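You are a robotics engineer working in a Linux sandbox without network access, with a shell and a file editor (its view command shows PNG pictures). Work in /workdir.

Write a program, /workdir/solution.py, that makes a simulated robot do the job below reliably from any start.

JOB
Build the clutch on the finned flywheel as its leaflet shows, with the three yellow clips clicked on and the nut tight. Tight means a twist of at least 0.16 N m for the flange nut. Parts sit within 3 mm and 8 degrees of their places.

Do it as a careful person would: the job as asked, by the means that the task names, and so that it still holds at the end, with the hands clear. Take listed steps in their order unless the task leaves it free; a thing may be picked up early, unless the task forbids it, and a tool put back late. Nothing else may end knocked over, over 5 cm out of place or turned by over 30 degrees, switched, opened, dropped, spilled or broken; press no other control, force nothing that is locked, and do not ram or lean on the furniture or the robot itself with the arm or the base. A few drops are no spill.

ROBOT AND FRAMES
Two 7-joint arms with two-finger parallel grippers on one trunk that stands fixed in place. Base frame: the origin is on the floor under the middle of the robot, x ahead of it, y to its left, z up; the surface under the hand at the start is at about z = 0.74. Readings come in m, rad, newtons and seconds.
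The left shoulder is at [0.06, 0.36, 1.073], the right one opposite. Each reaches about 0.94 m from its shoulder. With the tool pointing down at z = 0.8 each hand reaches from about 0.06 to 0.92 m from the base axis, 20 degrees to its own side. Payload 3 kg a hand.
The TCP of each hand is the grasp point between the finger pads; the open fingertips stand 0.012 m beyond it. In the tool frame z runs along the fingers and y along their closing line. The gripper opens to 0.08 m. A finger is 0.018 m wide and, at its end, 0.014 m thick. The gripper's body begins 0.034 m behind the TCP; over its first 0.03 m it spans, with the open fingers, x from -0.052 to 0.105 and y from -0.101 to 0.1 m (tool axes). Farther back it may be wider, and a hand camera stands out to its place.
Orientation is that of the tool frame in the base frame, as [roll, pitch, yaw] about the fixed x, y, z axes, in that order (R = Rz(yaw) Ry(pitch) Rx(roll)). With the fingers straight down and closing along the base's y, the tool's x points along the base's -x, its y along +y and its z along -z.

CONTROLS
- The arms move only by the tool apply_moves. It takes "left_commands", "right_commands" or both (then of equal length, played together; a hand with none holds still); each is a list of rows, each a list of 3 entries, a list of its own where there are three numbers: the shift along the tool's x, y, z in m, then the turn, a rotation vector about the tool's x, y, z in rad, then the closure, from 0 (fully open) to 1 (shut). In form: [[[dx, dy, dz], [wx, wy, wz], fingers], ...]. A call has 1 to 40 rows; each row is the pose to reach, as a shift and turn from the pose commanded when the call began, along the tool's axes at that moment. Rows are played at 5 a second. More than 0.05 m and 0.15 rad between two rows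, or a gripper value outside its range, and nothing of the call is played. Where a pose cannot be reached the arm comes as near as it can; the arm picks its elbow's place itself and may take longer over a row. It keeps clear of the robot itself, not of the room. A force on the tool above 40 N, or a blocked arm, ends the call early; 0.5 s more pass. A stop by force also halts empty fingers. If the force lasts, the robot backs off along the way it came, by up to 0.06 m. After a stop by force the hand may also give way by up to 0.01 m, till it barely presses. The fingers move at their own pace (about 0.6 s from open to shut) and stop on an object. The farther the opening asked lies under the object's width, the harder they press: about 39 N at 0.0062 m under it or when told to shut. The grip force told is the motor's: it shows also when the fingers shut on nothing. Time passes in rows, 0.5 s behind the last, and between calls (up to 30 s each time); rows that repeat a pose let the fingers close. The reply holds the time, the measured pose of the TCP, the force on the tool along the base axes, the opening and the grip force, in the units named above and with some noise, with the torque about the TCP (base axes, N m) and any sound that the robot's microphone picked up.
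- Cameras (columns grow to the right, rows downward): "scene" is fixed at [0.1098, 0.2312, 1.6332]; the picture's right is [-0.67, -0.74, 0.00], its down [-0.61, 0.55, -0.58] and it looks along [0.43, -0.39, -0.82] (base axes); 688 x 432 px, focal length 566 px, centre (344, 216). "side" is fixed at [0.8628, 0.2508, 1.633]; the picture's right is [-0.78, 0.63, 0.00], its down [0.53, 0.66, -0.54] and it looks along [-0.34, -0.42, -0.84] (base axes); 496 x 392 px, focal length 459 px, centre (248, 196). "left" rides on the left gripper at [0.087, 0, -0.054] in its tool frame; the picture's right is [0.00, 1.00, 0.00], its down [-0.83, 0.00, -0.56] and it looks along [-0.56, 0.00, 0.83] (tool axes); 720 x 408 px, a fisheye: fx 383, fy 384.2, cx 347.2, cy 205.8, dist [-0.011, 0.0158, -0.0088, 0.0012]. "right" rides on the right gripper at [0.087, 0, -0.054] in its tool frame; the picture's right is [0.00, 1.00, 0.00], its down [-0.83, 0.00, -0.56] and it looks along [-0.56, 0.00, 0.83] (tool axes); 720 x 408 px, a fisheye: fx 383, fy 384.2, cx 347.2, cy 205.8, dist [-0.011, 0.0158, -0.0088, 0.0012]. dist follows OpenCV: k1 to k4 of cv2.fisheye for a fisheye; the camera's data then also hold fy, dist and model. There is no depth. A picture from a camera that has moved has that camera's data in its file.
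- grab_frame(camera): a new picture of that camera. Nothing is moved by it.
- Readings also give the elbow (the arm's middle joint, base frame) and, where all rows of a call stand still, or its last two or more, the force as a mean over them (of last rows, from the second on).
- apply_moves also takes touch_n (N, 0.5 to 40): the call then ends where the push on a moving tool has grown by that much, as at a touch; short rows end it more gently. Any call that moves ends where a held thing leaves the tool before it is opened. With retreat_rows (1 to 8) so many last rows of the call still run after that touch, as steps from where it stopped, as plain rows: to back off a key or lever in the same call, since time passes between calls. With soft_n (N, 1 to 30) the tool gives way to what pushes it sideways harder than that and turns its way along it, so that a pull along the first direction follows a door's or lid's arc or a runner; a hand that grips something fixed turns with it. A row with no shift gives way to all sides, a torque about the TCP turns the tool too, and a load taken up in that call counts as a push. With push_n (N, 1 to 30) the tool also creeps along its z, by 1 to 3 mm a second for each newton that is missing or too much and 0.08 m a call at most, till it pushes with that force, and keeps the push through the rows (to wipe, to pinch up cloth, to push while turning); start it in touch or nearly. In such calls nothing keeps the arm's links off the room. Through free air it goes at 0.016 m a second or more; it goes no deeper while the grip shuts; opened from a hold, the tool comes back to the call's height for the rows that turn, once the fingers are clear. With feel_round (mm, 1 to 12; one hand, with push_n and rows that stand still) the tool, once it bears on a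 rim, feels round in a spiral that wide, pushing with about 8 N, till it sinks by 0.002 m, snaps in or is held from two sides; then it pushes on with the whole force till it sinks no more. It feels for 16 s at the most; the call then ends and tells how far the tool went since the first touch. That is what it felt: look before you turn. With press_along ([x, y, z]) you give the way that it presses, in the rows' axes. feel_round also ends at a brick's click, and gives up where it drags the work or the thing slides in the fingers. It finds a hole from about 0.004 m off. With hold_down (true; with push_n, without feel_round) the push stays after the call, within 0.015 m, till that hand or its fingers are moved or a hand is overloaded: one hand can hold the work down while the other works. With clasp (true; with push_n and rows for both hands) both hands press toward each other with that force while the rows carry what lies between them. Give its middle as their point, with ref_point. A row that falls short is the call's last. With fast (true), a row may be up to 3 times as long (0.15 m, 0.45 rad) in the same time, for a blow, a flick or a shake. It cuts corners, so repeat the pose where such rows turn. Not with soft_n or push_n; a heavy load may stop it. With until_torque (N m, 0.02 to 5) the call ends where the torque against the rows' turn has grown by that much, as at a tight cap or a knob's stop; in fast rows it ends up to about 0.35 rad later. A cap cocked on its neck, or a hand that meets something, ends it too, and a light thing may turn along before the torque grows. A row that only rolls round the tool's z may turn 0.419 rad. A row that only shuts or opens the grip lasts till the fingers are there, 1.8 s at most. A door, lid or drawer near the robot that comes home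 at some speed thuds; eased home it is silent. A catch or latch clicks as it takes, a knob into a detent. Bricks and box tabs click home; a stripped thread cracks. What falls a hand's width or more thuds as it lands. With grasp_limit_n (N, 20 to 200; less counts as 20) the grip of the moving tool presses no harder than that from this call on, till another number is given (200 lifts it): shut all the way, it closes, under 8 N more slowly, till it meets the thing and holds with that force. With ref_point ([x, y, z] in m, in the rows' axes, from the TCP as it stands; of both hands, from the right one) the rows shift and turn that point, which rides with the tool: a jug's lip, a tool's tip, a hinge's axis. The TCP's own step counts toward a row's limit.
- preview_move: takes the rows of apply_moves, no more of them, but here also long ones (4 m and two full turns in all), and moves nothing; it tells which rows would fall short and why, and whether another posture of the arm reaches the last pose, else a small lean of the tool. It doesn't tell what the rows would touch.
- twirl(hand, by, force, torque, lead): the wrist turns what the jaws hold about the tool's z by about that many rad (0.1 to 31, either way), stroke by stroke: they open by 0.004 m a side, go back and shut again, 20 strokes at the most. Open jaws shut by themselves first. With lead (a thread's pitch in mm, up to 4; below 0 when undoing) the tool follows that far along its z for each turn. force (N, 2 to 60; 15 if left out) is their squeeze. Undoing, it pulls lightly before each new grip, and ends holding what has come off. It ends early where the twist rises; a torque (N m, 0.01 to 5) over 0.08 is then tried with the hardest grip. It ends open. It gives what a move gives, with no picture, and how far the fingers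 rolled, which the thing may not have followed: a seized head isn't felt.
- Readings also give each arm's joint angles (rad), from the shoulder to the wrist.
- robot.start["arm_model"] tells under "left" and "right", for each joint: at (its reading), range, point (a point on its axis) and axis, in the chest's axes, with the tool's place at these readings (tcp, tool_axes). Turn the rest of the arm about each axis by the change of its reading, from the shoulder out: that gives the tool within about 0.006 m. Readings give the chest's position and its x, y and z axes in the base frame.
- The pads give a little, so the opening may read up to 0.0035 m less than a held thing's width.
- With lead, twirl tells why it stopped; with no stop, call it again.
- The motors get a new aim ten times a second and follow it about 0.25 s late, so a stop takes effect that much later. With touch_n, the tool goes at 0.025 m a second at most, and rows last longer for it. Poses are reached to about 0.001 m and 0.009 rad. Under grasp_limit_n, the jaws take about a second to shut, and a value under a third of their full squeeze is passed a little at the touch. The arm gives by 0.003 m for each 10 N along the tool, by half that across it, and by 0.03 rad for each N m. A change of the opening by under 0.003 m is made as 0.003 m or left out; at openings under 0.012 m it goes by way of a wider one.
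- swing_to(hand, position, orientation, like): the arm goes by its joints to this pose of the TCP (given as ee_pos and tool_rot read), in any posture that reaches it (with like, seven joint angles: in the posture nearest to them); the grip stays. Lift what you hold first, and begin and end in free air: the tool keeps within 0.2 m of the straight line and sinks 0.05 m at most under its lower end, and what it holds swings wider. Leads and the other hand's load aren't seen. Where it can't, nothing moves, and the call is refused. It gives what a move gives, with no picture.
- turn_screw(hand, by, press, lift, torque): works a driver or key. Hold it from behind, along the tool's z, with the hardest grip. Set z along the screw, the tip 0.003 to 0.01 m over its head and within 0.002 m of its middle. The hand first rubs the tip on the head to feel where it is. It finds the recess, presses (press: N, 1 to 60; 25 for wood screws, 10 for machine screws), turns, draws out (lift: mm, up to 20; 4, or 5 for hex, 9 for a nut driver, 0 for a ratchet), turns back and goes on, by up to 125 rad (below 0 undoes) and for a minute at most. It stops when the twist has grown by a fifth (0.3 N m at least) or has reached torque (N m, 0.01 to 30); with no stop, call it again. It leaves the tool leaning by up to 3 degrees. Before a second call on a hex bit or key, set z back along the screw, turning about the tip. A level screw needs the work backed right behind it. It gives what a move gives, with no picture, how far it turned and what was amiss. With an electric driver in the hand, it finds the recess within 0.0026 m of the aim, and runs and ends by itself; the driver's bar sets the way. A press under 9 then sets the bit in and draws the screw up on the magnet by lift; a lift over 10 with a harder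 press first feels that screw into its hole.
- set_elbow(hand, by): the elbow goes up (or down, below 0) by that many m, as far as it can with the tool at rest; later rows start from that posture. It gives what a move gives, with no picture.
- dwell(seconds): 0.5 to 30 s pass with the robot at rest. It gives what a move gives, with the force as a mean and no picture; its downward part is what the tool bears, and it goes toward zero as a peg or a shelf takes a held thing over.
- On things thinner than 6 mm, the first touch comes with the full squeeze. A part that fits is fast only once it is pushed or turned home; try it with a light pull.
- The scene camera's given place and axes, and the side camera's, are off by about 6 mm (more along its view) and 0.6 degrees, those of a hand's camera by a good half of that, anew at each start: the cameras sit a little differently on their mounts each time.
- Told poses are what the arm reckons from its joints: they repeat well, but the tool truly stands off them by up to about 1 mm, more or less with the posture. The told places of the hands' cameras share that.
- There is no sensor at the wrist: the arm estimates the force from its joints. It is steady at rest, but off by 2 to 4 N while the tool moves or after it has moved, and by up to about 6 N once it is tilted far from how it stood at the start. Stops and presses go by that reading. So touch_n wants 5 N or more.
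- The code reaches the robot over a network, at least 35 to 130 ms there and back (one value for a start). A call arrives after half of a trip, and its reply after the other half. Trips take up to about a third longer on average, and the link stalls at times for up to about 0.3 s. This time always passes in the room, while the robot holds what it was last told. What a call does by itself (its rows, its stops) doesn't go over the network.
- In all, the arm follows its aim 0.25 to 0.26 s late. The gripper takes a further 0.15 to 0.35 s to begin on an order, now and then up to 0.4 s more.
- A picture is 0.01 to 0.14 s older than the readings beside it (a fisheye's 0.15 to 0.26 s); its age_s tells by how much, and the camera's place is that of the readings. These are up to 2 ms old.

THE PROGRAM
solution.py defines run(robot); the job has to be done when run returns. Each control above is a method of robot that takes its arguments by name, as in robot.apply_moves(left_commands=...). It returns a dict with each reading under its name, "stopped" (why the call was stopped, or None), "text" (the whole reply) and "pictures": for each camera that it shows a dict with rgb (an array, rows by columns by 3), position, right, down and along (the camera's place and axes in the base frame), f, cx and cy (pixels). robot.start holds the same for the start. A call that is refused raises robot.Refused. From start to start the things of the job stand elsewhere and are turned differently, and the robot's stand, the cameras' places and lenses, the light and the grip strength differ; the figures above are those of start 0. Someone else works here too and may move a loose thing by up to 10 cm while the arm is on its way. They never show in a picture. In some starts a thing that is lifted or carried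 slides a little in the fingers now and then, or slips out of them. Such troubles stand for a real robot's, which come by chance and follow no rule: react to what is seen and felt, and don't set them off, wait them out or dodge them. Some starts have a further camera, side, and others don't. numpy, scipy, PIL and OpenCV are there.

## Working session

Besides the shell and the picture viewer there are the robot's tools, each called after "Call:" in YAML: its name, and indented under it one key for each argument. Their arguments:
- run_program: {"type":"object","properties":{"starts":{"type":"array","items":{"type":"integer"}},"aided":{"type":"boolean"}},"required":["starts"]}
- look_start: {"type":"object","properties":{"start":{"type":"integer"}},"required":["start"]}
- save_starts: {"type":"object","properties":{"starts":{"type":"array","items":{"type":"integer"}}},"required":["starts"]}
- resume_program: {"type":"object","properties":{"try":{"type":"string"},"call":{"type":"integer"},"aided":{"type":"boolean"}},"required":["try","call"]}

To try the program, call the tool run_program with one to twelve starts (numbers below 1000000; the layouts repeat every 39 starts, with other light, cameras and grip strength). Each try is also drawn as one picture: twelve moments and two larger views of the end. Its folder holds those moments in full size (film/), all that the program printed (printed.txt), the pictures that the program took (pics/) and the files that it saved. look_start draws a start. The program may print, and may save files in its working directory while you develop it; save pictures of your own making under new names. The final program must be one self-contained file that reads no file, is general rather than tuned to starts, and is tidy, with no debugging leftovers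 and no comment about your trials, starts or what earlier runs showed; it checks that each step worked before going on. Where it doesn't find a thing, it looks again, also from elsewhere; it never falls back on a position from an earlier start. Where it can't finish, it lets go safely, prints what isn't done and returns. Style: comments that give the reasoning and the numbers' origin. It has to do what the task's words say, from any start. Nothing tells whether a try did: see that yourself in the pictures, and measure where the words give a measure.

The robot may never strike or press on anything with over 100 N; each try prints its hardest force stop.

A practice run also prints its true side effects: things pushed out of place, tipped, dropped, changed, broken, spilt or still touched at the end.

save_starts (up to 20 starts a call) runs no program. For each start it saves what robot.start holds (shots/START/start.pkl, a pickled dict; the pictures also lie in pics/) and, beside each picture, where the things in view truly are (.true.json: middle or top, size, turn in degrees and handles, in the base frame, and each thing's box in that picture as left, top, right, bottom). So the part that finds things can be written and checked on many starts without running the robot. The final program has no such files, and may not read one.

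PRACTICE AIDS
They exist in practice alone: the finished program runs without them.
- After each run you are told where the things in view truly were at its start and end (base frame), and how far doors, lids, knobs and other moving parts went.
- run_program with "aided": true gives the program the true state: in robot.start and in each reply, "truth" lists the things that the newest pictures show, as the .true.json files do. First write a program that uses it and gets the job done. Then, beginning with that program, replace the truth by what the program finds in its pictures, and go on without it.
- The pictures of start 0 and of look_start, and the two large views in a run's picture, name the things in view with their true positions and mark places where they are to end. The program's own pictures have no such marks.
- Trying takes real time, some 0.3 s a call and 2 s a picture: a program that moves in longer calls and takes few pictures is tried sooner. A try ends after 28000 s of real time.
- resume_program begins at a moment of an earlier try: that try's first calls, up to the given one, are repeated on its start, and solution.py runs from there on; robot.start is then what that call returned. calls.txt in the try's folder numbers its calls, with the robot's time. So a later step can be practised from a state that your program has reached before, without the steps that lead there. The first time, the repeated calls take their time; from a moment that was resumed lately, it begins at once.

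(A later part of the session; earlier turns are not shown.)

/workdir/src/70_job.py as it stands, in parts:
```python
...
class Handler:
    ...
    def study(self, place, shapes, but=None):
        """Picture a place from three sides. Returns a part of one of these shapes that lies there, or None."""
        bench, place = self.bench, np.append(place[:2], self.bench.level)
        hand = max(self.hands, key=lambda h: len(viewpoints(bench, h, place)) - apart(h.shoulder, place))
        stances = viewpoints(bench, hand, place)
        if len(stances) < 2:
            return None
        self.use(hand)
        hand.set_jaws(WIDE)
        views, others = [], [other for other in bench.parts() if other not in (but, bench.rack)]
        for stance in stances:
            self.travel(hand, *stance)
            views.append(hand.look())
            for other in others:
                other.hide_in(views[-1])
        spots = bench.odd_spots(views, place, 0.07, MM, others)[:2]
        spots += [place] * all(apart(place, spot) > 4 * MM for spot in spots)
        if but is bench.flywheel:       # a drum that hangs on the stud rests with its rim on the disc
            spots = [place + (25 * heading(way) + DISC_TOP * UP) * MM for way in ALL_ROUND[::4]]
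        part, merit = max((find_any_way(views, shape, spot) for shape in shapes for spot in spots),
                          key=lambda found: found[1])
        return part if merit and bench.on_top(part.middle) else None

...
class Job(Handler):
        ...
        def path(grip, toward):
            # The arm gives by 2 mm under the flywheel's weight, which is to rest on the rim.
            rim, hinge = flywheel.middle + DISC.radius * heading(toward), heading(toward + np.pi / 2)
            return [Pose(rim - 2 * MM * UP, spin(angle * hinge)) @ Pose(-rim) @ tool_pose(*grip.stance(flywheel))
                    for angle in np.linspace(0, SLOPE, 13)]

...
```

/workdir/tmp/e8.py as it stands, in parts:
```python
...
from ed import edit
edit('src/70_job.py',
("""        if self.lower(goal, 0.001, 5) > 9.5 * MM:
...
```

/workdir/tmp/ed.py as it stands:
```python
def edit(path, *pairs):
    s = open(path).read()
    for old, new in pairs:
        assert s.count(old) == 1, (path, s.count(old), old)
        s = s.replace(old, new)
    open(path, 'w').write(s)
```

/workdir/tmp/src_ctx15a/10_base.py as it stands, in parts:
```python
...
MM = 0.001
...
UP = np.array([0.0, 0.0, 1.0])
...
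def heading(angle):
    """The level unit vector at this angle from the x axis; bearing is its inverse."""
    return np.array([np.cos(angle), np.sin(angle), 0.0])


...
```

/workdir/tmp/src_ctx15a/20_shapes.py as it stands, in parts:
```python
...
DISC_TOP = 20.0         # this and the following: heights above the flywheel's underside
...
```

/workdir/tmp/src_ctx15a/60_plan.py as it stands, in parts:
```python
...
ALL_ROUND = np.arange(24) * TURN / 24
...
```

```bash
cd /workdir && cat src/60_plan.py
```

```text
# ---------------------------------------------------------------------------
# Choosing grips and places
# ---------------------------------------------------------------------------

ALL_ROUND = np.arange(24) * TURN / 24
# Leaning gains reach, or room at a wall. With the fingertips 2 mm over the table, the gripper's
# body stays 5 mm clear of it at the one end of this range, and the camera at the other.
LEANS = (-0.8, -0.7, -0.6, -0.45, -0.3, -0.15, 0.0, 0.15, 0.3, 0.4)

# A shoe is held end to end, from its pivot boss to the far corner of its lining:
# only there do the fingers fit in between its neighbours on the flywheel.
SHOE_GRIP = (20.6, 17.05, 5.5)

# The places on the flywheel, in the leaflet's order. A clip that has clicked covers the top 5.8 mm of its pivot.
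# The leaflet's view from above shows the drum's holes 30 degrees from the pivots. The nut bears on the bush.
SEATS = {
    SHIM: [Pose(np.append(p, DISC_TOP) * MM) for p in PIVOTS],
    SHOE: [Pose.flat((DISC_TOP + SHIM_THICK) * MM * UP, a) for a in THIRDS],
    CLIP: [Pose(np.append(p, 33.8) * MM) for p in PIVOTS],
    BUSH: [Pose(COLLAR_TOP * MM * UP)],
    DRUM: [Pose.flat(DRUM_SEAT * MM * UP, TURN / 12)],
    NUT: [Pose((COLLAR_TOP + BUSH_TOP) * MM * UP)],
}


class Hold:
    """A way to hold a part, in its own frame and in mm.

    point    where the middle between the fingertips goes
    turns    the tool's yaws that it allows
    opening  of the jaws on their way down
    width    of the part between them
    feel     the fingertips first touch what the part lies on
    final    the part can go onto the flywheel when held so
    cost     what counts against it, on the scale of effort
    rights   the change of the tool's lean that would bring a fallen part upright
    """

    def __init__(self, point, turns, opening, width, feel=False, final=True, cost=0, rights=0.0):
        self.point, self.opening, self.width = np.array(point) * MM, opening * MM, width * MM
        self.turns, self.feel, self.final, self.cost, self.rights = turns, feel, final, cost, rights


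def closing_along(way):
    """The two yaws of the tool at which the jaws close along this direction."""
    return bearing(way) + np.array([0.5, -0.5]) * np.pi


def fallen_holds(bench, part):
    """The jaws close along a level line across the part, so that a change of lean rolls it toward upright."""
    shape, axis = part.shape, part.pose.axes[:, 2]
    # Where each part is taken, and its width there.
    centre, width = {SHIM: ((0, 0, 0.8), 16.8), SHOE: (SHOE_GRIP, 51.5), CLIP: ((0, 0, 4.3), 13.7),
                     BUSH: ((0, 0, 10), 27.7), DRUM: ((0, 0, 34), 34), NUT: ((0, 0, 4), 26.9)}[shape]
    # The fingertips go 7 mm lower, so that it lies well between the pads, but stay off the table.
    point = part.pose.axes @ centre
    point[2] = max(point[2] - 7, (bench.level - part.pose.pos[2]) / MM + 1.5)
    if shape is SHOE:
        yaws = closing_along(part.pose.axes @ heading(SHOE_TURN + np.pi / 2))
    else:
        yaws = ALL_ROUND if part.pose.tilt > 2.9 else bearing(axis) + np.array([0, np.pi])
    # A part on its head is always rolled away from the camera. The last quarter of the way it falls by itself.
    return [Hold(point, [yaw], width + 10, width, final=False,
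                 rights=0.72 * (wrap(np.arctan2(axis @ heading(yaw), axis[2]) + 0.25) - 0.25)) for yaw in yaws]


def rough_holds(bench, part):
    """Any way in which the jaws get round a part to below its middle, just to move it to where there is more room."""
    rims, ways = (part.rims() - part.pose.pos) @ spin(part.yaw * UP) / MM, []
    centre, floor = rims.mean(axis=0), (bench.level - part.pose.pos[2]) / MM + 1.5
    for turn, aside, depth in product(ALL_ROUND[:12], (0, -5.5, 5.5, -8, 8), (5, 1)):
        along, across, _ = ((rims - centre) @ spin(turn * UP)).T
        low, high = np.sort(across[abs(along - aside) < 12])[[0, -1]]       # a finger's width and 3 mm to each side
        point = centre + spin(turn * UP) @ (aside, (low + high) / 2, -depth)
        # The narrower the part is between the jaws, the less it turns as they close.
        if point[2] > floor - 1 and high - low + 8 < WIDE / MM:
            ways.append(Hold(point, [turn, turn + np.pi], high - low + 8, high - low, final=False,
                             cost=0.4 * (high - low + abs(aside) - depth)))
    return ways


def rack_holds(bench, shim):
    """A shim that leans on a rib cannot go straight onto its pin; it is first laid flat on the table.

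    The rack is 26 mm wide, so fingertips that are to stand on it open to only 20 mm.
    """
    ends, off, flat = bench.rack.yaw + np.array([0, np.pi]), bench.off_rib(shim.middle), shim.pose.tilt < 0.1
    if flat and abs(off) < 7:
        # Where it overhangs its rib on both sides, the fingertips can go below it and close along the rack.
        return ([Hold((0, 0, -2), ends + np.pi / 2, 24, 16.8)] * bool(abs(off) < 2)
                + [Hold((0, 0, 0), ends, 20, 16.8, feel=True, cost=2)])
    # Between the ribs the jaws close across the rack, 1.5 mm clear of the nearest rib.
    shift = np.sign(off) * max(15.5 - abs(off), 0) * heading(bench.rack.yaw)
    return [Hold(shift, ends, 20, 16.8, feel=True) if flat else Hold(shift - 2 * UP, ends, 22, 16.8, final=False)]


def holds(bench, part):
    """The heights keep the gripper's body, 46 mm above the fingertips, off the stud once a part is seated."""
    if part is bench.flywheel:
        # It is held by its shaft, or by the stud once the bush covers that.
        if bench.count_seated(BUSH):
            return [Hold((0, 0, 63), ALL_ROUND, 24, 8)]
        return [Hold((0, 0, 44), ALL_ROUND, 26, 11.8)]
    if bench.racked(part):
        return rack_holds(bench, part)
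    if part.fallen:
        return fallen_holds(bench, part)
    return {
        SHIM: [Hold((0, 0, 0), ALL_ROUND, 24, 16.8, feel=True)],
        # Just to fetch it, a shoe may also be held across its curve, best in the middle.
        SHOE: [Hold(SHOE_GRIP, SHOE_TURN + np.array([0, np.pi]), 60, 51.5)]
        + [Hold(26.4 * heading(a) + 4 * UP, closing_along(heading(a)), 34, 21.8, final=False, cost=3 * abs(a - 0.8))
           for a in (0.4, 0.6, 0.8, 1.0, 1.2)],
        # As a clip snaps on, the hand lunges; the pads then slide on it and take the blow before they reach the shoe.
        CLIP: [Hold((0, 0, 3.5), ALL_ROUND, 24, 13.7)],
        BUSH: [Hold((0, 0, 18), ALL_ROUND, 36, 21.5)],
        # The drum would swivel between the pads when pushed; fingertips on its web keep it level.
        DRUM: [Hold((0, 0, DRUM_WEB), ALL_ROUND, 44, 34, feel=True)],
        NUT: [Hold((0, 0, 5), np.pi / 2 + np.arange(6) * TURN / 6, 34, 19),
              Hold((0, 0, 5), ALL_ROUND, 34, 20.5, final=False, cost=1.5)],      # off its flats
    }[part.shape]


def effort(hand, obstacles, pos, yaw, lean, opening):
    """How ill a pose suits the hand; without end if it is out of reach or leaves under 3 mm of room.

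    Hardly any room counts 3, as do the steepest leans and the longest reach. The wrist's turn only breaks ties.
    """
    stretch = hand.stretch(pos, yaw, lean)
    if stretch > REACH + 0.017 * bool(lean):        # a leaning hand only fetches, for which it needs no fine feel
        return np.inf
    if lean and hand.stretch(back_to(HOVER, pos, yaw, lean), yaw, lean) > REACH:
        return np.inf
    room = hand.room(obstacles, tool_pose(pos, yaw, lean), opening)
    if room < 3 * MM:
        return np.inf
    return (3 * (1 - room / 0.03) ** 2 + 4 * abs(lean) + 15 * max(lean - 0.3, 0)
            + 3 * (max(stretch - 0.67, 0) / 0.04) ** 2 + 0.1 * abs(yaw - bearing(pos - hand.shoulder)))


class Grip:
    """A hold as one hand takes it.

    aside is how far from the middle of the pads the part is taken. With a sweep of 1 or -1 the jaws go
    down wide open, with one finger beside the part; as they close, that finger pushes it to their middle.
    """

    def __init__(self, hand, hold, turn, lean, aside=0.0, sweep=0):
        self.hand, self.hold, self.turn, self.lean, self.aside, self.sweep = hand, hold, turn, lean, aside, sweep
        self.opening = WIDE if sweep else hold.opening
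        self.last_lean = np.clip(lean + hold.rights, LEANS[0], LEANS[-1])      # the lean at which it is put down

    def stance(self, part):
        """Position, yaw and lean of the tool."""
        tips = Pose.flat(part.pose.pos, part.yaw)(self.hold.point)
        yaw = self.hand.wound(part.yaw + self.turn, tips)
        # A leaning finger takes the part 4 mm from its low corner, which stays at the hold's height.
        # A part that is to be rolled is taken nearer the middle, as the other corner will be the low one.
        inset = (8 if self.hold.rights else 4) * MM
        pad = ((9 * MM - inset) * np.sign(self.lean) + self.aside, self.sweep * (WIDE - self.hold.opening) / 2, TIP)
        return tips + inset * abs(np.sin(self.lean)) * UP - tool_axes(yaw, self.lean) @ pad, yaw, self.lean


def grips(bench, part, hands, leans=(0.0,), sweeps=(0,), rough=False, without=None):
    """All grips that are possible where the part lies, as (effort, grip), best first. The first hand is preferred."""
    racked = bench.racked(part) and not rough       # those holds allow for the rack by themselves
    obstacles = bench.obstacles(part, without, bench.rack if racked else None)
    # A part that is narrower than a finger and touches something else can only be taken by the pads' edge.
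    asides = (0, 5.5 * MM, -5.5 * MM) if part.shape in (SHIM, CLIP) and not (racked or rough) else (0,)

    def rate(grip):
        pos, yaw, lean = grip.stance(part)
        # A grip like one that has failed is tried again only if the others are much worse.
        failed = sum(hand is grip.hand and apart(pos, p) < 0.02 and abs(yaw - y) < 0.6 for hand, p, y in bench.mishaps)
        cost = grip.hold.cost + 2 * failed + 2.5 * bool(grip.aside) + 0.3 * hands.index(grip.hand)
        if grip.hold.rights:        # above all it should roll the part as far as is wanted
            cost += 25 * abs(lean + grip.hold.rights - grip.last_lean) + 5 * abs(grip.last_lean)
        return cost + effort(grip.hand, obstacles, pos, yaw, lean, grip.opening), grip

    tries = [Grip(hand, hold, turn, lean, aside, sweep) for hold in (rough_holds if rough else holds)(bench, part)
             for hand, turn, lean, aside, sweep in product(hands, hold.turns, leans, asides, sweeps)
             if not (lean and aside)]
    return sorted((pair for pair in map(rate, tries) if pair[0] < np.inf), key=lambda pair: pair[0])


def fetching_grip(bench, part, hands, without=None):
    """The best grip, upright or leaning, with which to move a part; None if there is none."""
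    # Sweeping keeps the gripper's broad body some 25 mm farther off a wall. A rough hold is the last resort.
    may_sweep = part.shape in (SHOE, CLIP, BUSH, NUT) and not part.fallen
    for leans, sweeps, rough in ([(LEANS, (0,), False)] + [(LEANS, (1, -1), False)] * may_sweep
                                 + [(LEANS[::2], (0,), True)]):
        for _, grip in grips(bench, part, hands, leans, sweeps, rough, without):
            if grip.hand.can_descend(*grip.stance(part)):
                return grip


def viewpoints(bench, hand, place):
    """Up to three stances from which the hand's camera sees a place, each from another side.

    Each lean has its own distance, which keeps the place near the middle of the picture.
    """
    tries = [(place + 0.11 * UP - back * heading(yaw), hand.wound(yaw, place), lean)
             for yaw in ALL_ROUND for back, lean in ((0, 0.0), (-0.03, -0.3), (0.07, 0.3))]
    rated = [(effort(hand, bench.fixtures, *stance, WIDE), stance) for stance in tries]
    stances = []
    for cost, stance in sorted(rated, key=lambda pair: pair[0]):
        another_side = all(abs(wrap(stance[1] - other[1])) > 1.2 for other in stances)
        if cost < np.inf and another_side and hand.can_descend(*stance):
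            stances.append(stance)
    return sorted(stances[:3], key=lambda stance: stance[1])


def in_the_way(bench, part, hands):
    """The neighbour that keeps the hands from a part, if there is one."""
    if not fetching_grip(bench, part, hands):
        for other in sorted([bench.flywheel] + bench.loose, key=lambda p: apart(p.middle, part.middle))[1:4]:
            if fetching_grip(bench, part, hands, other):
                return other


def seat_yaw(bench, shape, seat, grip):
    """The best yaw of the tool over a seat, as (effort, yaw)."""
    hand, target = grip.hand, bench.flywheel.pose @ seat
    ahead = bearing(target.pos - hand.shoulder)
    if shape is SHOE:
        # With the camera outside the ring of pins, the shaft hides nothing.
        tries = [(0.3 * (grip.turn == SHOE_TURN), target.yaw + grip.turn)]
    elif shape in (SHIM, CLIP):
        inward = bearing(bench.flywheel.middle - target.pos)
        tries = [(abs(off), inward + off) for off in (0, 0.3, -0.3, 0.6, -0.6)]
    elif shape is DRUM:
        tries = [(0, ahead + wrap(target.yaw + grip.turn - ahead, DRUM.period))]
    elif shape is NUT:
        tries = [(0, hand.mid_yaw(target.pos) + STROKE / 2)]        # wound back for its first stroke
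    else:
        tries = [(0, ahead)]
    tries = [(cost, hand.wound(yaw, target.pos)) for cost, yaw in tries]
    return min((cost if hand.stretch(target.pos + 0.045 * UP, yaw) < np.inf else np.inf, yaw) for cost, yaw in tries)


def free_seats(bench, shape):
    taken = [seat(shape.middle) for other, seat in bench.seated if other is shape]
    return [seat for seat in SEATS[shape] if all(apart(seat(shape.middle), place) > 0.01 for place in taken)]


def straight_on(bench, part, hand):
    """The best (grip, seat) with which this hand takes the part right onto the flywheel, or None."""
    def rate(grip, seat):
        """A long turn on the way counts against it, as that can only be made high up."""
        cost, yaw = seat_yaw(bench, part.shape, seat, grip)
        return cost + 0.25 * abs(yaw - grip.stance(part)[1])

    plans = [(cost + rate(grip, seat), grip, seat) for cost, grip in grips(bench, part, [hand])
             if grip.hold.final for seat in free_seats(bench, part.shape)]
    best = min(plans, key=lambda plan: plan[0], default=[np.inf])
    return best[1:] if best[0] < np.inf else None


def low_way(bench, hand, pos, yaw, lean):
    """Stances that take the hand's load to above pos, 10 mm over what is in the way; None if there is no room.

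    The way leads round the flywheel. A part that slips then falls a short way, and beside the work.
    """
    load, shape = hand.load, hand.load.part.shape
    track = np.linspace(hand.pos, pos, 400) * (1, 1, 0)
    if load.part is not bench.flywheel:
        off = track - bench.flywheel.middle * (1, 1, 0)
        radii = np.linalg.norm(off, axis=1)
        track += off * np.maximum(min(radii[0], radii[-1], beside_flywheel(shape)) / radii - 1, 0)[:, None]
    lengths = np.append(0, np.cumsum(np.linalg.norm(np.diff(track, axis=0), axis=1)))
    shares = hand.shares(lengths[-1], yaw, lean, 0.02)
    points = np.array([np.interp(shares * lengths[-1], lengths, column) for column in track.T]).T
    stances = list(zip(points, hand.yaw + shares * (yaw - hand.yaw), hand.lean + shares * (lean - hand.lean)))
    obstacles = bench.obstacles(load.part)
    # The hand keeps 8 mm of room, or what it has at the ends of the way. Above 0.2 m a swing does as well.
    enough = min([8 * MM] + [hand.room(bench.fixtures, tool, hand.opening) - MM
                             for tool in (hand.pose, tool_pose(pos, yaw, lean))])
    for point, *attitude in stances:
        axes = tool_axes(*attitude)
        centre = point + axes @ load.held(shape.middle)
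        below = np.linalg.norm((obstacles - centre)[:, :2], axis=1) < shape.radius + 0.015
        point[2] = obstacles[below, 2].max(initial=bench.level) + 0.01 + load.hang(attitude[1])
        while hand.room(obstacles, Pose(point, axes), hand.opening) < enough and point[2] < bench.level + 0.2:
            point[2] += 5 * MM
        if point[2] >= bench.level + 0.2 or hand.stretch(point, *attitude) > REACH + 5 * MM or enough < 2 * MM:
            return None
    # Each row also clears what its neighbours have to. There is no dip on the way, and no climb of over 15 mm a row.
    heights = ndimage.maximum_filter1d(points[:, 2], 3)
    heights = np.minimum(np.maximum.accumulate(heights), np.maximum.accumulate(heights[::-1])[::-1])
    heights[[0, -1]] = np.maximum(heights[[0, -1]], (hand.pos[2], pos[2]))
    rows = np.arange(len(heights))
    points[:, 2] = (heights - 0.015 * abs(rows - rows[:, None])).max(axis=1)
    # In the posture that this leaves it in, the arm has to get down to pos and up again.
    poses = [tool_pose(*stance) for stance in stances] + descent(pos, yaw, lean)[::-1]
    return stances if hand.can_follow(hand.joints, poses) else None


def beside_flywheel(shape):
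    """The distance from the flywheel's middle at which a part would fall 10 mm clear of it."""
    return DISC.radius + shape.radius + 0.01


def can_work(bench, hand, place):
    """Whether the hand can stand upright over any pin, turned any way, with the flywheel at this place."""
    pos = place + 0.042 * UP        # the TCP is lowest when it seats a shoe
    return (hand.stretch(pos, hand.mid_yaw(pos)) < REACH - 0.035
            and all(hand.room(bench.fixtures, tool_pose(pos - RING * MM * heading(yaw), yaw), WIDE) > 8 * MM
                    for yaw in ALL_ROUND[::2]))


def free_places(bench, part, near):
    """Places on the bare table for this part, those with room all round and near the given point first."""
    others = bench.obstacles(part)
    room = spatial.KDTree(others[:, :2]).query(bench.bare[:, :2])[0] - part.shape.radius
    # Room for the open fingers, or for the camera beside a fallen part that may have to be rolled once more.
    # The flywheel is held from above.
    ample = 0.025 if part is bench.flywheel else 0.13 if part.fallen else 0.045
    cost = np.linalg.norm((bench.bare - near)[:, :2], axis=1) + 8 * np.maximum(ample - room, 0)
    return [np.append(bench.bare[i, :2], bench.level) for i in np.argsort(cost) if room[i] > 0.012]
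```

```bash
cd /workdir && python3 - <<'E'
import sys; sys.path.insert(0,'tmp'); from ed import edit
edit('src/70_job.py',
('''        if but is bench.flywheel:       # a drum that hangs on the stud rests with its rim on the disc
            spots = [place + (25 * heading(way) + DISC_TOP * UP) * MM for way in ALL_ROUND[::4]]
''','''        if but is bench.flywheel:       # a drum may sit on the bush, or hang on the stud with its rim on the disc
            spots = place + DISC_TOP * MM * UP + ([np.zeros(3)] + [25 * MM * heading(way) for way in ALL_ROUND[::4]])
'''))
E
sed -n 241,362p runs/068_start194/log.txt | grep -v "route ->" | awk '/find_fallen/{f=1} f' | cut -c1-200 | tail -50
```

```text
 228   282    . r [690.9 -61.   17.4] o60.0 g0 F [0.7, 0.2, 1.3] Tz 0.01 e-231 {'touch_n': 8} 
 229   283    . r [690.8 -61.   17.9] o50.8 g27 F [1.0, -0.1, 1.3] Tz 0.12 e-233  
 231   284    look -> pic 58 yaw -0.06 lean 0.00
 231   284      refit shoe [-1.1  0.2 -0.1] m0.71
 232   286    . r [690.8 -61.   32.8] o50.8 g27 F [-0.8, 0.3, -0.5] Tz -0.03 e-233  
 233   290    . r [ 378.  -107.3   64.1] o50.8 g27 F [1.7, -0.5, -2.1] Tz 0.01 e-278  
 233   290   carry -> True
 235   291   look -> pic 59 yaw 0.45 lean 0.00
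 235   291     refit shoe [-0.3 -0.2 -0.1] m0.81
 235   291   load shoe [-4.8  1.4 17.6] shift [-0.3 -0.2 -0.1] tilt 0.02 m0.81 
 235   291   measure_flywheel -> [456.4 -62.1   0.1] y52.1 t0.00 m1.00
 236   293   . r [432.2 -76.7  63.4] o50.8 g27 F [-1.6, -1.1, 0.3] Tz -0.19 e-264  
 236   293   line_up 
 238   294    look -> pic 60 yaw 0.45 lean 0.00
 238   294      refit shoe [-0.2 -0.2 -0.1] m0.79
 238   294    load shoe [-4.8  1.4 17.6] shift [ 0. -0. -0.] tilt 0.02 m0.79 
 238   294    measure_flywheel -> [456.3 -61.8   0.4] y52.5 t0.00 m0.92
 239   295    . r [432.5 -76.2  63.6] o50.8 g27 F [-1.2, 0.3, -0.6] Tz 0.08 e-265  
 240   296    . r [431.9 -77.   61.4] o50.8 g27 F [0.1, 1.6, -0.6] Tz 0.0 e-263  
 242   297    look -> pic 61 yaw 0.46 lean 0.00
 242   297      refit shoe [-0.2 -0.2 -0.1] m0.79
 242   297    load shoe [-4.8  1.4 17.6] shift [-0.  0.  0.] tilt 0.02 m0.79 
 242   297    measure_flywheel -> [456.4 -62.2   0.3] y52.5 t0.00 m0.91
 242   297   line_up -> goal [432.1 -77.2  39. ] off [-0.2  0.2 22.5]
 243   300    . r [431.7 -77.4  41.5] o50.8 g27 F [-0.6, 1.8, -1.4] Tz 0.03 e-256 {'touch_n': 13} 
 243   300   lower -> -0.0
 244   302   . r [431.7 -77.4  41.5] o58.9 g0 F [-0.6, 1.7, -0.6] Tz 0.04 e-256  
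 245   303   . r [431.8 -77.9 100.4] o58.9 g0 F [0.4, 1.3, 0.7] Tz 0.06 e-281  
 245   303   make_sure shoe
 246   304    . r [470.3 -55.2 109.8] o58.9 g0 F [-1.5, -0.5, -0.5] Tz -0.01 e-262 swing 
 248   305     look -> pic 62 yaw 0.46 lean -0.00
 248   305     measure_flywheel -> [454.6 -62.2  -0.1] y52.6 t0.00 m0.64
 248   305    find_on_seat -> shoe [0.1 0.2 1. ] y1.6 t0.02 m0.90 
 248   305  mount ======== shoe
 248   305   examine shoe [646.6 196.1   0.1] y77.7 t0.00 left yaw -1.23 lean -0.30 feel 0
 249   308    . r [ 379.9 -360.2  310.6] o58.9 g0 F [0.2, 0.8, 0.1] Tz 0.11 e-361 swing 
 250   310    . l [642.1 197.2 100. ] o80.0 g0 F [0.7, 1.0, 0.5] Tz 0.26 e285 swing 
 252   312    look -> pic 63 yaw -1.23 lean -0.30
 252   312    locate -> True shoe [646.3 195.3   0.1] y77.5 t0.00 m0.97 
 252   312   fetch shoe
 252   312    take shoe [646.3 195.3   0.1] y77.5 t0.00 left yaw -1.23 lean -0.30 feel 0
 253   314     . l [642.1 197.5 100.3] o60.0 g0 F [0.7, 1.0, 0.5] Tz 0.27 e285  
 254   315     . l [637.1 211.4  49.3] o60.0 g0 F [0.8, -0.1, 2.0] Tz 0.24 e284  
 256   316     look -> pic 64 yaw -1.23 lean -0.30
 257   317     . l [635.9 213.9  41.7] o60.0 g0 F [-0.2, 1.2, 0.8] Tz 0.18 e284  
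 258   319     . l [633.4 220.9  20.1] o60.0 g0 F [-0.2, -1.1, 3.2] Tz 0.21 e284 {'touch_n': 8} 
 259   321     . l [633.3 221.   20.1] o0.0 g20 F [-0.2, -1.0, 2.2] Tz 0.2 e284  
 259   321  PRINT Setback 2: the jaws closed to 0.0 mm on the shoe.
 260   322  . l [633.3 221.   20.1] o8.1 g0 F [-0.3, -1.0, 2.2] Tz 0.2 e284  
 261   324  . l [641.5 197.   99.7] o8.1 g0 F [-0.3, 1.3, -0.3] Tz 0.12 e284  
```

```bash
cd /workdir && sed -n 690,722p runs/068_start194/log.txt | grep -v "route ->" | cut -c1-220; echo ------; sed -n 925,955p runs/068_start195/log.txt | grep -v "route ->" | cut -c1-260
```

```text
 494   625    . r [520.4 -61.4  44.8] o12.5 g26 F [0.1, 0.2, 2.6] Tz 0.02 e-379  
 495   627    . r [494.5  -9.4  61.1] o12.5 g26 F [0.0, -0.4, -0.1] Tz 0.07 e-374  
 495   627   carry -> True
 497   628   look -> pic 117 yaw 4.07 lean 0.00
 497   628     refit clip [0. 0. 0.] m1.00
 497   628   load clip [-0.5  0.  16.2] shift [0. 0. 0.] tilt 0.01 m1.00 
 497   628   measure_flywheel -> [453.8 -62.9   0.3] y52.9 t0.00 m0.95
 498   630   . r [469.7 -42.1  61. ] o12.5 g26 F [1.6, 0.7, -0.7] Tz 0.07 e-394  
 498   630   line_up 
 500   631    look -> pic 118 yaw 4.07 lean 0.00
 500   631      refit clip [-0. -0. -0.] m0.94
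 500   631    load clip [-0.5 -0.  16.2] shift [-0. -0. -0.] tilt 0.01 m0.94 
 500   631    measure_flywheel -> [453.9 -63.1   0.3] y52.7 t0.00 m0.86
 501   632    . r [469.9 -42.7  59.8] o12.5 g27 F [0.2, 1.2, 0.4] Tz 0.16 e-392  
 503   633    look -> pic 119 yaw 4.07 lean 0.00
 503   633      refit clip [-0. -0. -0.] m0.94
 503   633    load clip [-0.5  0.  16.2] shift [-0.  0. -0.] tilt 0.01 m0.94 
 503   633    measure_flywheel -> [454.  -63.    0.3] y52.8 t0.00 m0.85
 503   633   line_up -> goal [469.6 -42.4  50.3] off [ 0.2 -0.3  9.5]
 504   635    . r [469.2 -42.6  53.9] o12.5 g26 F [0.6, 0.2, -0.2] Tz -0.09 e-391 {'touch_n': 5} ['stopped in row 8 (right hand): the force on the tool changed by as much as was asked; the commanded pose now l']
 504   635   lower -> 3.6
 505   639   . r [469.8 -42.4  48.3] o12.8 g27 F [-1.1, -0.1, 2.3] Tz -0.06 e-389 {'touch_n': 28} ['heard: snap', 'stopped in row 16 (right hand): the force on the tool changed by as much as was asked; the commanded pose
 506   641   . r [469.8 -42.4  48.3] o20.6 g0 F [-1.3, 0.2, 1.4] Tz -0.08 e-389  
 507   642   . r [469.4 -42.8 100.4] o20.6 g0 F [-0.9, 2.1, 2.9] Tz -0.02 e-401  
 507   642   make_sure clip
 508   644    . r [444.4 -48.5  72.9] o20.6 g0 F [-1.5, 1.5, 1.7] Tz 0.01 e-371 swing ['stopped (right hand): the force on the tool passed its limit at 40 N (the readings are from after the stop); t']
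 508   644  PRINT Setback 3: the right hand did not get where it was sent.
 509   645  . r [445.8 -45.8 100.7] o20.6 g0 F [0.0, -1.4, 0.1] Tz 0.1 e-369  
 509   645  prepare 
 509   645   survey {}
------
 678   800     . r [ 378.9 -360.3  309.8] o79.9 g0 F [0.9, 1.0, 1.5] Tz 0.1 e-358 swing 
 679   801     . l [379.9 359.8 310. ] o38.0 g0 F [-0.8, 0.1, -0.4] Tz -0.03 e362  
 680   805     . l [732.   -0.3 100.1] o38.0 g0 F [-0.1, 0.9, -0.6] Tz -0.05 e220 swing 
 681   806     . l [727.3  -4.8  54. ] o38.0 g0 F [-0.4, 0.0, 0.2] Tz 0.13 e217  
 683   807     look -> pic 172 yaw -2.34 lean 0.15
 684   808     . l [725.4  -6.3  46. ] o38.0 g0 F [-1.1, 0.3, 0.0] Tz 0.12 e214  
 685   810     . l [723.1  -8.4  20.5] o38.0 g0 F [-1.0, -0.7, -0.2] Tz 0.02 e213 {'touch_n': 8} 
 686   811     . l [723.2  -8.4  20.3] o27.1 g37 F [-0.9, -0.6, 0.3] Tz -0.01 e214  
 688   812     look -> pic 173 yaw -2.34 lean 0.15
 688   812       refit bush [ 0.1 -0.2 -0.1] m0.65
 689   814     . l [723.8  -7.4  35.4] o27.1 g37 F [-0.8, -1.1, -1.3] Tz -0.13 e214  
 689   814    put_down bush
 689   814     carry -> False
 690   815     . l [731.9   0.9 108.7] o27.1 g37 F [0.3, -0.3, -1.2] Tz -0.2 e224  
 691   817     . l [731.9   1.1 149.1] o27.1 g37 F [-1.2, -0.1, -1.7] Tz -0.04 e229  
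 692   821     . l [702.3 -45.6 132.6] o27.1 g37 F [-0.4, 0.5, -0.7] Tz -0.04 e178  ['left hand out of reach, approached as far as the arm can: row 18 (row 18: the arm is stretched; short by 0.004']
 692   821  PRINT Setback 4: the left hand did not get where it was sent.
 692   821  put_down bush
 692   821   carry -> False
 693   823   . l [682.4 -39.6 129.4] o27.1 g38 F [1.2, -0.3, -1.3] Tz 0.06 e181  ['left hand out of reach, approached as far as the arm can: row 5 (row 5: the arm is stretched; short by 0.001 m']
 693   823  PRINT While putting down: the left hand did not get where it was sent.
 693   823  put_down bush
 693   823   carry -> False
 694   828   . l [574.5 -12.7 111.1] o27.1 g37 F [0.1, -1.3, -1.8] Tz -0.19 e261  
 695   830   . l [538.3 -75.2  40.9] o27.1 g37 F [1.3, 0.5, -0.8] Tz -0.13 e224  
```

```bash
cd /workdir && cat src/40_hand.py; grep -n "^ *50[5-9]\b\|^ *510\b" runs/068_start194/calls.txt | cut -c1-400
```

```text
# ---------------------------------------------------------------------------
# The arms
# ---------------------------------------------------------------------------

STILL = ((0, 0, 0), (0, 0, 0))      # a row with no shift and no turn
REACH = 0.695           # shoulder to wrist; the arm is straight at 0.72
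FOLDED = 0.225          # and its elbow comes to its stop at 0.215
PARKED = np.array([0.38, 0.36, 1.05])       # high in front of its shoulder, a hand is out of the other's way and view
HOVER = 0.855           # the TCP's height from which a hand comes down to a part: 0.115 m above the table


def descent(pos, yaw, lean):
    """The poses on the way down to a stance, along the tool's axis."""
    return [tool_pose(at, yaw, lean) for at in np.linspace(back_to(max(HOVER, pos[2]), pos, yaw, lean), pos, 6)]


class Hand:
    """One arm with its gripper and camera. Its yaw is counted on past a full turn, as the last joint is."""

    def __init__(self, robot, side):
        self.robot, self.side = robot, side
        self.out = 1 if side == "left" else -1          # the way along y to its own side
        start = robot.start
        self.model = {k: np.array(v) for k, v in start["arm_model"][side].items()}
        self.chest = Pose(start["chest position"], np.array(start["chest axes"]).T)
        self.shoulder = self.chest(self.model["point"][0])
        self.snapped = False    # set when a snap is heard while this hand works
        self.read(start)
        self.told_mount = self.mount = self.pose.inverse() @ camera_pose(start["pictures"][side])
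        self.yaw, self.lean = bearing(self.pose.axes[:, 1]) - np.pi / 2, 0.0
        self.closure = float(np.clip(1 - self.opening / WIDE, 0, 1))
        self.wood = None        # the table's chroma to this hand's camera
        self.load = None

    def read(self, reply):
        mine = lambda name: np.array(reply[f"{self.side}_{name}"], float)
        self.pose = Pose(mine("ee_pos"), Rotation.from_euler("xyz", mine("tool_rot")).as_matrix())
        self.opening, self.joints = float(mine("opening")), mine("joint angles")
        self.force, self.torque = mine("contact_force"), mine("torque")
        self.stopped = reply["stopped"]
        self.snapped |= any(line.startswith("heard") and "snap" in line for line in reply["text"].splitlines())

    @property
    def pos(self):
        return self.pose.pos

    def look(self):
        """A picture is up to 0.26 s old, so the arm first rests for longer than that."""
        self.read(self.robot.dwell(seconds=0.5))
        return View(self, self.robot.grab_frame(camera=self.side)["pictures"][self.side])

    def play(self, rows, **options):
        """Play rows of (shift, turn) with the jaws as they were last told."""
        rows = [[[float(v) for v in shift], [float(v) for v in turn], self.closure] for shift, turn in rows]
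        self.read(self.robot.apply_moves(**{f"{self.side}_commands": rows}, **options))

    def follow(self, stances, **options):
        """Pass through these stances (position, yaw, lean), one in each row. False if it was stopped."""
        for batch in (stances[i:i + 40] for i in range(0, len(stances), 40)):
            start = self.pose
            # What the tool stands off its nominal attitude is taken out on the way.
            slack = Rotation.from_matrix(tool_axes(self.yaw, self.lean).T @ start.axes).as_rotvec()
            turns = [start.axes.T @ tool_axes(yaw, lean) @ spin(left * slack)
                     for (_, yaw, lean), left in zip(batch, np.linspace(1, 0, len(batch) + 1)[1:])]
            self.play([((stance[0] - start.pos) @ start.axes, Rotation.from_matrix(turn).as_rotvec())
                       for stance, turn in zip(batch, turns)], **options)
            _, self.yaw, self.lean = batch[-1]
            if self.stopped:
                self.take_attitude()
                return False
        return True

    def pass_through(self, poses):
        """The same for any poses of the tool, which has to end in the attitude in which it began."""
        steps = [self.pose.inverse() @ pose for pose in poses]
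        self.play([(step.pos, Rotation.from_matrix(step.axes).as_rotvec()) for step in steps])

    def turn_to(self, yaw, lean):
        """How far the tool has to turn for this attitude."""
        return abs(yaw - self.yaw) + abs(lean - self.lean)

    def shares(self, length, yaw, lean, pace):
        """For each row of a move, the share of it that is then done.

        It eases in and out, with rows up to 1.3 times the mean; so 0.11 rad keeps under the limit of 0.15.
        """
        slack = Rotation.from_matrix(tool_axes(self.yaw, self.lean).T @ self.pose.axes).magnitude()
        angle = self.turn_to(yaw, lean) + slack
        shares = np.linspace(0, 1, 1 + int(np.ceil(max(1, length / pace, angle / 0.11))))
        return shares - 0.3 * np.sin(TURN * shares) / TURN

    def move(self, pos, yaw=None, lean=None, pace=0.02, **options):
        """Go straight to a stance; pace is the mean length of a row. False if it was stopped."""
        start = self.pos, self.yaw, self.lean
        end = pos, self.yaw if yaw is None else yaw, self.lean if lean is None else lean
        return self.follow([[a + share * (b - a) for a, b in zip(start, end)]
                            for share in self.shares(np.linalg.norm(pos - self.pos), *end[1:], pace)[1:]], **options)

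    def roll(self, angle, sink=0.0, step=0.35, wait=0, **options):
        """Turn the upright tool clockwise, as seen from above, and go down by sink meanwhile."""
        shares = np.linspace(0, 1, 2 + int(abs(angle) / step))[1:]
        self.play([STILL] * wait + [((0, 0, s * sink), (0, 0, s * angle)) for s in shares], **options)
        self.take_attitude()

    def take_attitude(self):
        """Take yaw and lean from the readings; a lean within the arm's accuracy counts as none."""
        ahead = bearing(self.pose.axes[:, 1]) - np.pi / 2
        self.yaw = self.wound(ahead, self.pos)
        self.lean = np.round(np.arcsin(self.pose.axes[:, 2] @ heading(ahead)) / 0.05) * 0.05

    def chain(self, joints):
        """The tool's pose at these joint angles, and each joint's axis and a point on it."""
        frame, axes, points = self.chest, [], []
        for turn, axis, point in zip(joints - self.model["at"], self.model["axis"], self.model["point"]):
            axes.append(frame.axes @ axis)
            points.append(frame(point))
            frame = frame @ Pose(point, spin(turn * axis)) @ Pose(-point)
        return frame @ Pose(self.model["tcp"], self.model["tool_axes"].T), np.array(axes), np.array(points)

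    def toward(self, joints, goal, free=1):
        """Joint angles that bring the tool nearer to this pose, by the least motion of the free joints."""
        tool, axes, points = self.chain(joints)
        miss = np.r_[goal.pos - tool.pos, Rotation.from_matrix(goal.axes @ tool.axes.T).as_rotvec()]
        effect = np.c_[np.cross(axes, tool.pos - points), axes].T * free
        return joints + np.clip(np.linalg.lstsq(effect, miss, rcond=0.01)[0], -0.4, 0.4)

    def posture(self, pos, yaw, lean):
        """Joint angles for this stance with the upper arm untwisted, which keeps the elbow on top."""
        ahead, goal = bearing(pos - self.shoulder), tool_pose(pos, yaw, lean)
        # The first guess points the arm at the place, with the elbow bent as for the middle of the table.
        joints = np.array([-self.out * ahead, 0.4, 0, 2.0, 0, 0.75, -self.out * (ahead - yaw)])
        for _ in range(10):
            joints = self.toward(joints, goal, free=(1, 1, 0, 1, 1, 1, 1))
        return np.clip(joints, *self.model["range"].T)

    def can_follow(self, joints, poses):
        """Whether rows through these poses keep the joints off their stops, and the elbow off the wall.

        In rows all joints share a turn of the tool, which swings the elbow by 30 mm for each rad.
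        The wall stands 0.17 m beside the shoulder, and the forearm takes 0.11 m of that.
        """
        def outward(joints):
            return self.out * (self.chain(joints)[2][3, 1] - self.shoulder[1])

        most = max(outward(joints), 0.035) + 5 * MM
        for pose in poses:
            joints = self.toward(joints, pose)
            if outward(joints) > most or (joints != np.clip(joints, *self.model["range"].T)).any():
                return False
        return True

    def swing(self, pos, yaw, lean):
        """Go by the joints. Over many straight moves the elbow would wander, and a wall stands close beside it."""
        try:
            self.read(self.robot.swing_to(
                hand=self.side, position=pos.tolist(), like=self.posture(pos, yaw, lean).tolist(),
                orientation=Rotation.from_matrix(tool_axes(yaw, lean)).as_euler("xyz").tolist()))
        except self.robot.Refused:
            self.move(pos, yaw, lean)
        self.take_attitude()

    def settle(self, pos):
        """Take out the last half millimetre that friction in the joints leaves."""
        for _ in range(2):
            if apart(pos, self.pos) > 0.4 * MM:
                self.move(self.pos + 0.7 * (pos - self.pos))

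    def press(self, force, rows):
        """Push along the fingers with this force, for so many rows of 0.2 s."""
        self.play([STILL] * rows, push_n=force)

    def press_slowly(self, force):
        """Go along the fingers at 5 mm a second till this force is felt, after which the hand gives way by itself.

        For a snap fit: a controlled push would lunge forward as its resistance drops away.
        """
        self.play([((0, 0, depth * MM), STILL[1]) for depth in range(1, 26)], touch_n=force)

    def ease(self):
        """Take a push off again: the arm gives 0.3 mm for each newton."""
        self.play([((0, 0, -0.3 * MM * max(self.force[2], 0)), STILL[1])] * 2)

    def set_jaws(self, opening):
        """The first row lasts till the fingers are there; two more let the grip settle."""
        self.closure = float(np.clip(1 - opening / WIDE, 0, 1))
        self.play([STILL] * 3)
        if self.stopped:        # a fingertip that catches on an edge halts them, and the hand then gives way
            self.play([STILL] * 3)

    def mid_yaw(self, pos):
        """The yaw at which the last joint is in the middle of its range."""
        return bearing(pos - self.shoulder) + self.out * self.model["range"][6].mean()

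    def wound(self, yaw, pos):
        """The yaw, give or take whole turns, that lies nearest to that."""
        return self.mid_yaw(pos) + wrap(yaw - self.mid_yaw(pos))

    def yaw_range(self, pos):
        """The yaws that keep the last joint 0.2 rad off its stops."""
        half = np.ptp(self.model["range"][6]) / 2 - 0.2
        return self.mid_yaw(pos) - half, self.mid_yaw(pos) + half

    def can_descend(self, pos, yaw, lean):
        """Whether the arm gets above a stance and down to it: a slow but full test.

        At steep leans the wrist's joints come to their stops, and the arm would then swing its elbow out to the wall.
        """
        poses = descent(pos, yaw, lean)
        joints = self.posture(poses[0].pos, yaw, lean)
        miss = poses[0].inverse() @ self.chain(joints)[0]
        return (np.linalg.norm(miss.pos) < 2 * MM and Rotation.from_matrix(miss.axes).magnitude() < 0.02
                and self.can_follow(joints, poses))

    def wrist(self, tool):
        """The wrist's centre lies 0.21 m behind the TCP and 0.088 m aside, toward the shoulder."""
        back = tool((0, 0, -0.21))
        aside = (self.shoulder - back) @ tool.axes * (1, 1, 0)
        return back + 0.088 * tool.axes @ aside / np.linalg.norm(aside)

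    def stretch(self, pos, yaw, lean=0.0):
        """How far the wrist is from the shoulder; without end for a stance that is barred in another way."""
        (low, high), wrist = self.yaw_range(pos), self.wrist(tool_pose(pos, yaw, lean))
        arm = wrist - self.shoulder
        # A wrist that is below the shoulder has to come down past its height.
        folded = np.linalg.norm(arm * (1, 1, arm[2] > 0)) < FOLDED
        # It needs 0.09 m, and the other arm, which is parked meanwhile, 0.1 m.
        crowded = apart(wrist, (min(wrist[0], PARKED[0]), -self.out * PARKED[1])) < 0.24
        return np.linalg.norm(arm) if low <= yaw <= high and not folded and not crowded else np.inf

    def room(self, points, tool, opening):
        """How near the hand and wrist come to any of these points, 30 mm counting as ample."""
        points = points[np.linalg.norm(points - tool((0, 0, -0.15)), axis=1) < 0.25]
        p = tool.inverse()(points) / MM
        p[:, 1] = abs(p[:, 1])
        half = opening / 2 / MM
        # One half of the gripper as boxes in the tool frame, in mm; then the flange behind it and the wrist.
        boxes = [((-9, 0, -6), (9, half + 14, 12)),          # fingers and what they close over
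                 ((-11, 0, -34), (11, half + 27, -6)),       # their roots
                 ((-52, 0, -110), (40, 101, -34)),           # body
                 ((40, 0, -64), (105, 35, -34)),             # camera
                 ((40, 0, -110), (125, 35, -64))]
        gaps = [np.linalg.norm(np.maximum(np.maximum(low - p, p - high), 0), axis=1) for low, high in boxes]
        gaps.append(np.hypot(np.maximum(np.hypot(p[:, 0], p[:, 1]) - 65, 0), np.maximum(p[:, 2] + 110, 0)))
        gaps.append(np.linalg.norm(points - self.wrist(tool), axis=1) / MM - 90)
        return np.min(gaps, initial=30) * MM
505:505 639.0 s apply_moves
506:506 640.6 s apply_moves
507:507 642.0 s apply_moves
508:508 643.7 s swing_to
509:509 644.7 s apply_moves
510:510 649.4 s swing_to
```

```bash
cd /workdir && sed -n 660,725p runs/068_start194/log.txt | grep "route ->\| \. r " | cut -c1-150; ls runs/068_start194; sed -n 718p runs/068_start194/log.txt; grep -l "swing.*passed its limit" runs/*/log.txt | while read f; do echo $f; grep -h -B2 "swing.*passed its limit" $f | cut -c1-130; done
```

```text
 472   594   . r [463.6 -86.1 100.1] o20.6 g0 F [-1.1, 1.1, 0.6] Tz 0.01 e-277  
 472   594    route -> (1, True)
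 473   595    . r [447.6 -48.2 110.6] o20.6 g0 F [0.5, -1.4, -0.1] Tz 0.02 e-263 swing 
 475   596    route -> (1, True)
 476   598    . r [458.5 -48.5 109.3] o20.6 g0 F [-2.2, 0.3, 0.4] Tz 0.02 e-258 swing 
 478   599    route -> (1, True)
 479   602    . r [ 522.1 -432.4  100.4] o20.6 g0 F [-1.9, -0.8, -0.1] Tz 0.08 e-382 swing 
 482   605    . r [ 522.1 -431.9  100.3] o31.6 g0 F [-2.0, -0.8, -0.1] Tz 0.08 e-380  
 483   606    . r [ 522.1 -431.9  100.3] o23.8 g0 F [-2.0, -0.8, -0.2] Tz 0.08 e-380  
 484   608    . r [ 524.5 -431.2   45.3] o23.8 g0 F [-1.6, -1.6, 1.9] Tz -0.12 e-387  
 487   609    . r [ 524.8 -431.4   37.5] o23.8 g0 F [-0.9, -0.2, 0.0] Tz -0.07 e-388  
 488   610    . r [ 524.3 -431.5   37.8] o23.8 g0 F [-1.2, 0.6, 1.9] Tz 0.07 e-388  
 489   612    . r [ 524.5 -431.7   15. ] o23.8 g0 F [0.2, -1.2, 0.6] Tz 0.11 e-390 {'touch_n': 8} 
 490   613    . r [ 524.3 -431.7   16.3] o12.5 g27 F [0.7, -0.9, 2.7] Tz 0.18 e-389  
 493   616    . r [ 524.2 -431.7   30.3] o12.5 g27 F [-2.1, -1.0, -2.3] Tz -0.16 e-388  
 494   625    . r [520.4 -61.4  44.8] o12.5 g26 F [0.1, 0.2, 2.6] Tz 0.02 e-379  
 495   627    . r [494.5  -9.4  61.1] o12.5 g26 F [0.0, -0.4, -0.1] Tz 0.07 e-374  
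 498   630   . r [469.7 -42.1  61. ] o12.5 g26 F [1.6, 0.7, -0.7] Tz 0.07 e-394  
 501   632    . r [469.9 -42.7  59.8] o12.5 g27 F [0.2, 1.2, 0.4] Tz 0.16 e-392  
 504   635    . r [469.2 -42.6  53.9] o12.5 g26 F [0.6, 0.2, -0.2] Tz -0.09 e-391 {'touch_n': 5} ['stopped in row 8 (right hand): the force on the too
 505   639   . r [469.8 -42.4  48.3] o12.8 g27 F [-1.1, -0.1, 2.3] Tz -0.06 e-389 {'touch_n': 28} ['heard: snap', 'stopped in row 16 (right hand): the
 506   641   . r [469.8 -42.4  48.3] o20.6 g0 F [-1.3, 0.2, 1.4] Tz -0.08 e-389  
 507   642   . r [469.4 -42.8 100.4] o20.6 g0 F [-0.9, 2.1, 2.9] Tz -0.02 e-401  
 507   642    route -> (1, False)
 507   642    route -> (1, False)
 507   642    route -> (1, False)
 508   644    . r [444.4 -48.5  72.9] o20.6 g0 F [-1.5, 1.5, 1.7] Tz 0.01 e-371 swing ['stopped (right hand): the force on the tool passed its limit a
 509   645  . r [445.8 -45.8 100.7] o20.6 g0 F [0.0, -1.4, 0.1] Tz 0.1 e-369  
 509   645    route -> (1, True)
 510   649    . r [ 379.8 -360.2  309.6] o20.6 g0 F [-0.7, -0.6, 0.5] Tz 0.07 e-359 swing 
calls.txt
film
film.png
log.txt
map.npz
pics
printed.txt
solution.py
views.jsonl
 508   644    . r [444.4 -48.5  72.9] o20.6 g0 F [-1.5, 1.5, 1.7] Tz 0.01 e-371 swing ['stopped (right hand): the force on the tool passed its limit at 40 N (the readings are from after the stop); t']
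runs/068_start194/log.txt
 507   642    route -> (1, False)
 507   642    route -> (1, False)
 508   644    . r [444.4 -48.5  72.9] o20.6 g0 F [-1.5, 1.5, 1.7] Tz 0.01 e-371 swing ['stopped (right hand): the force on the too
```

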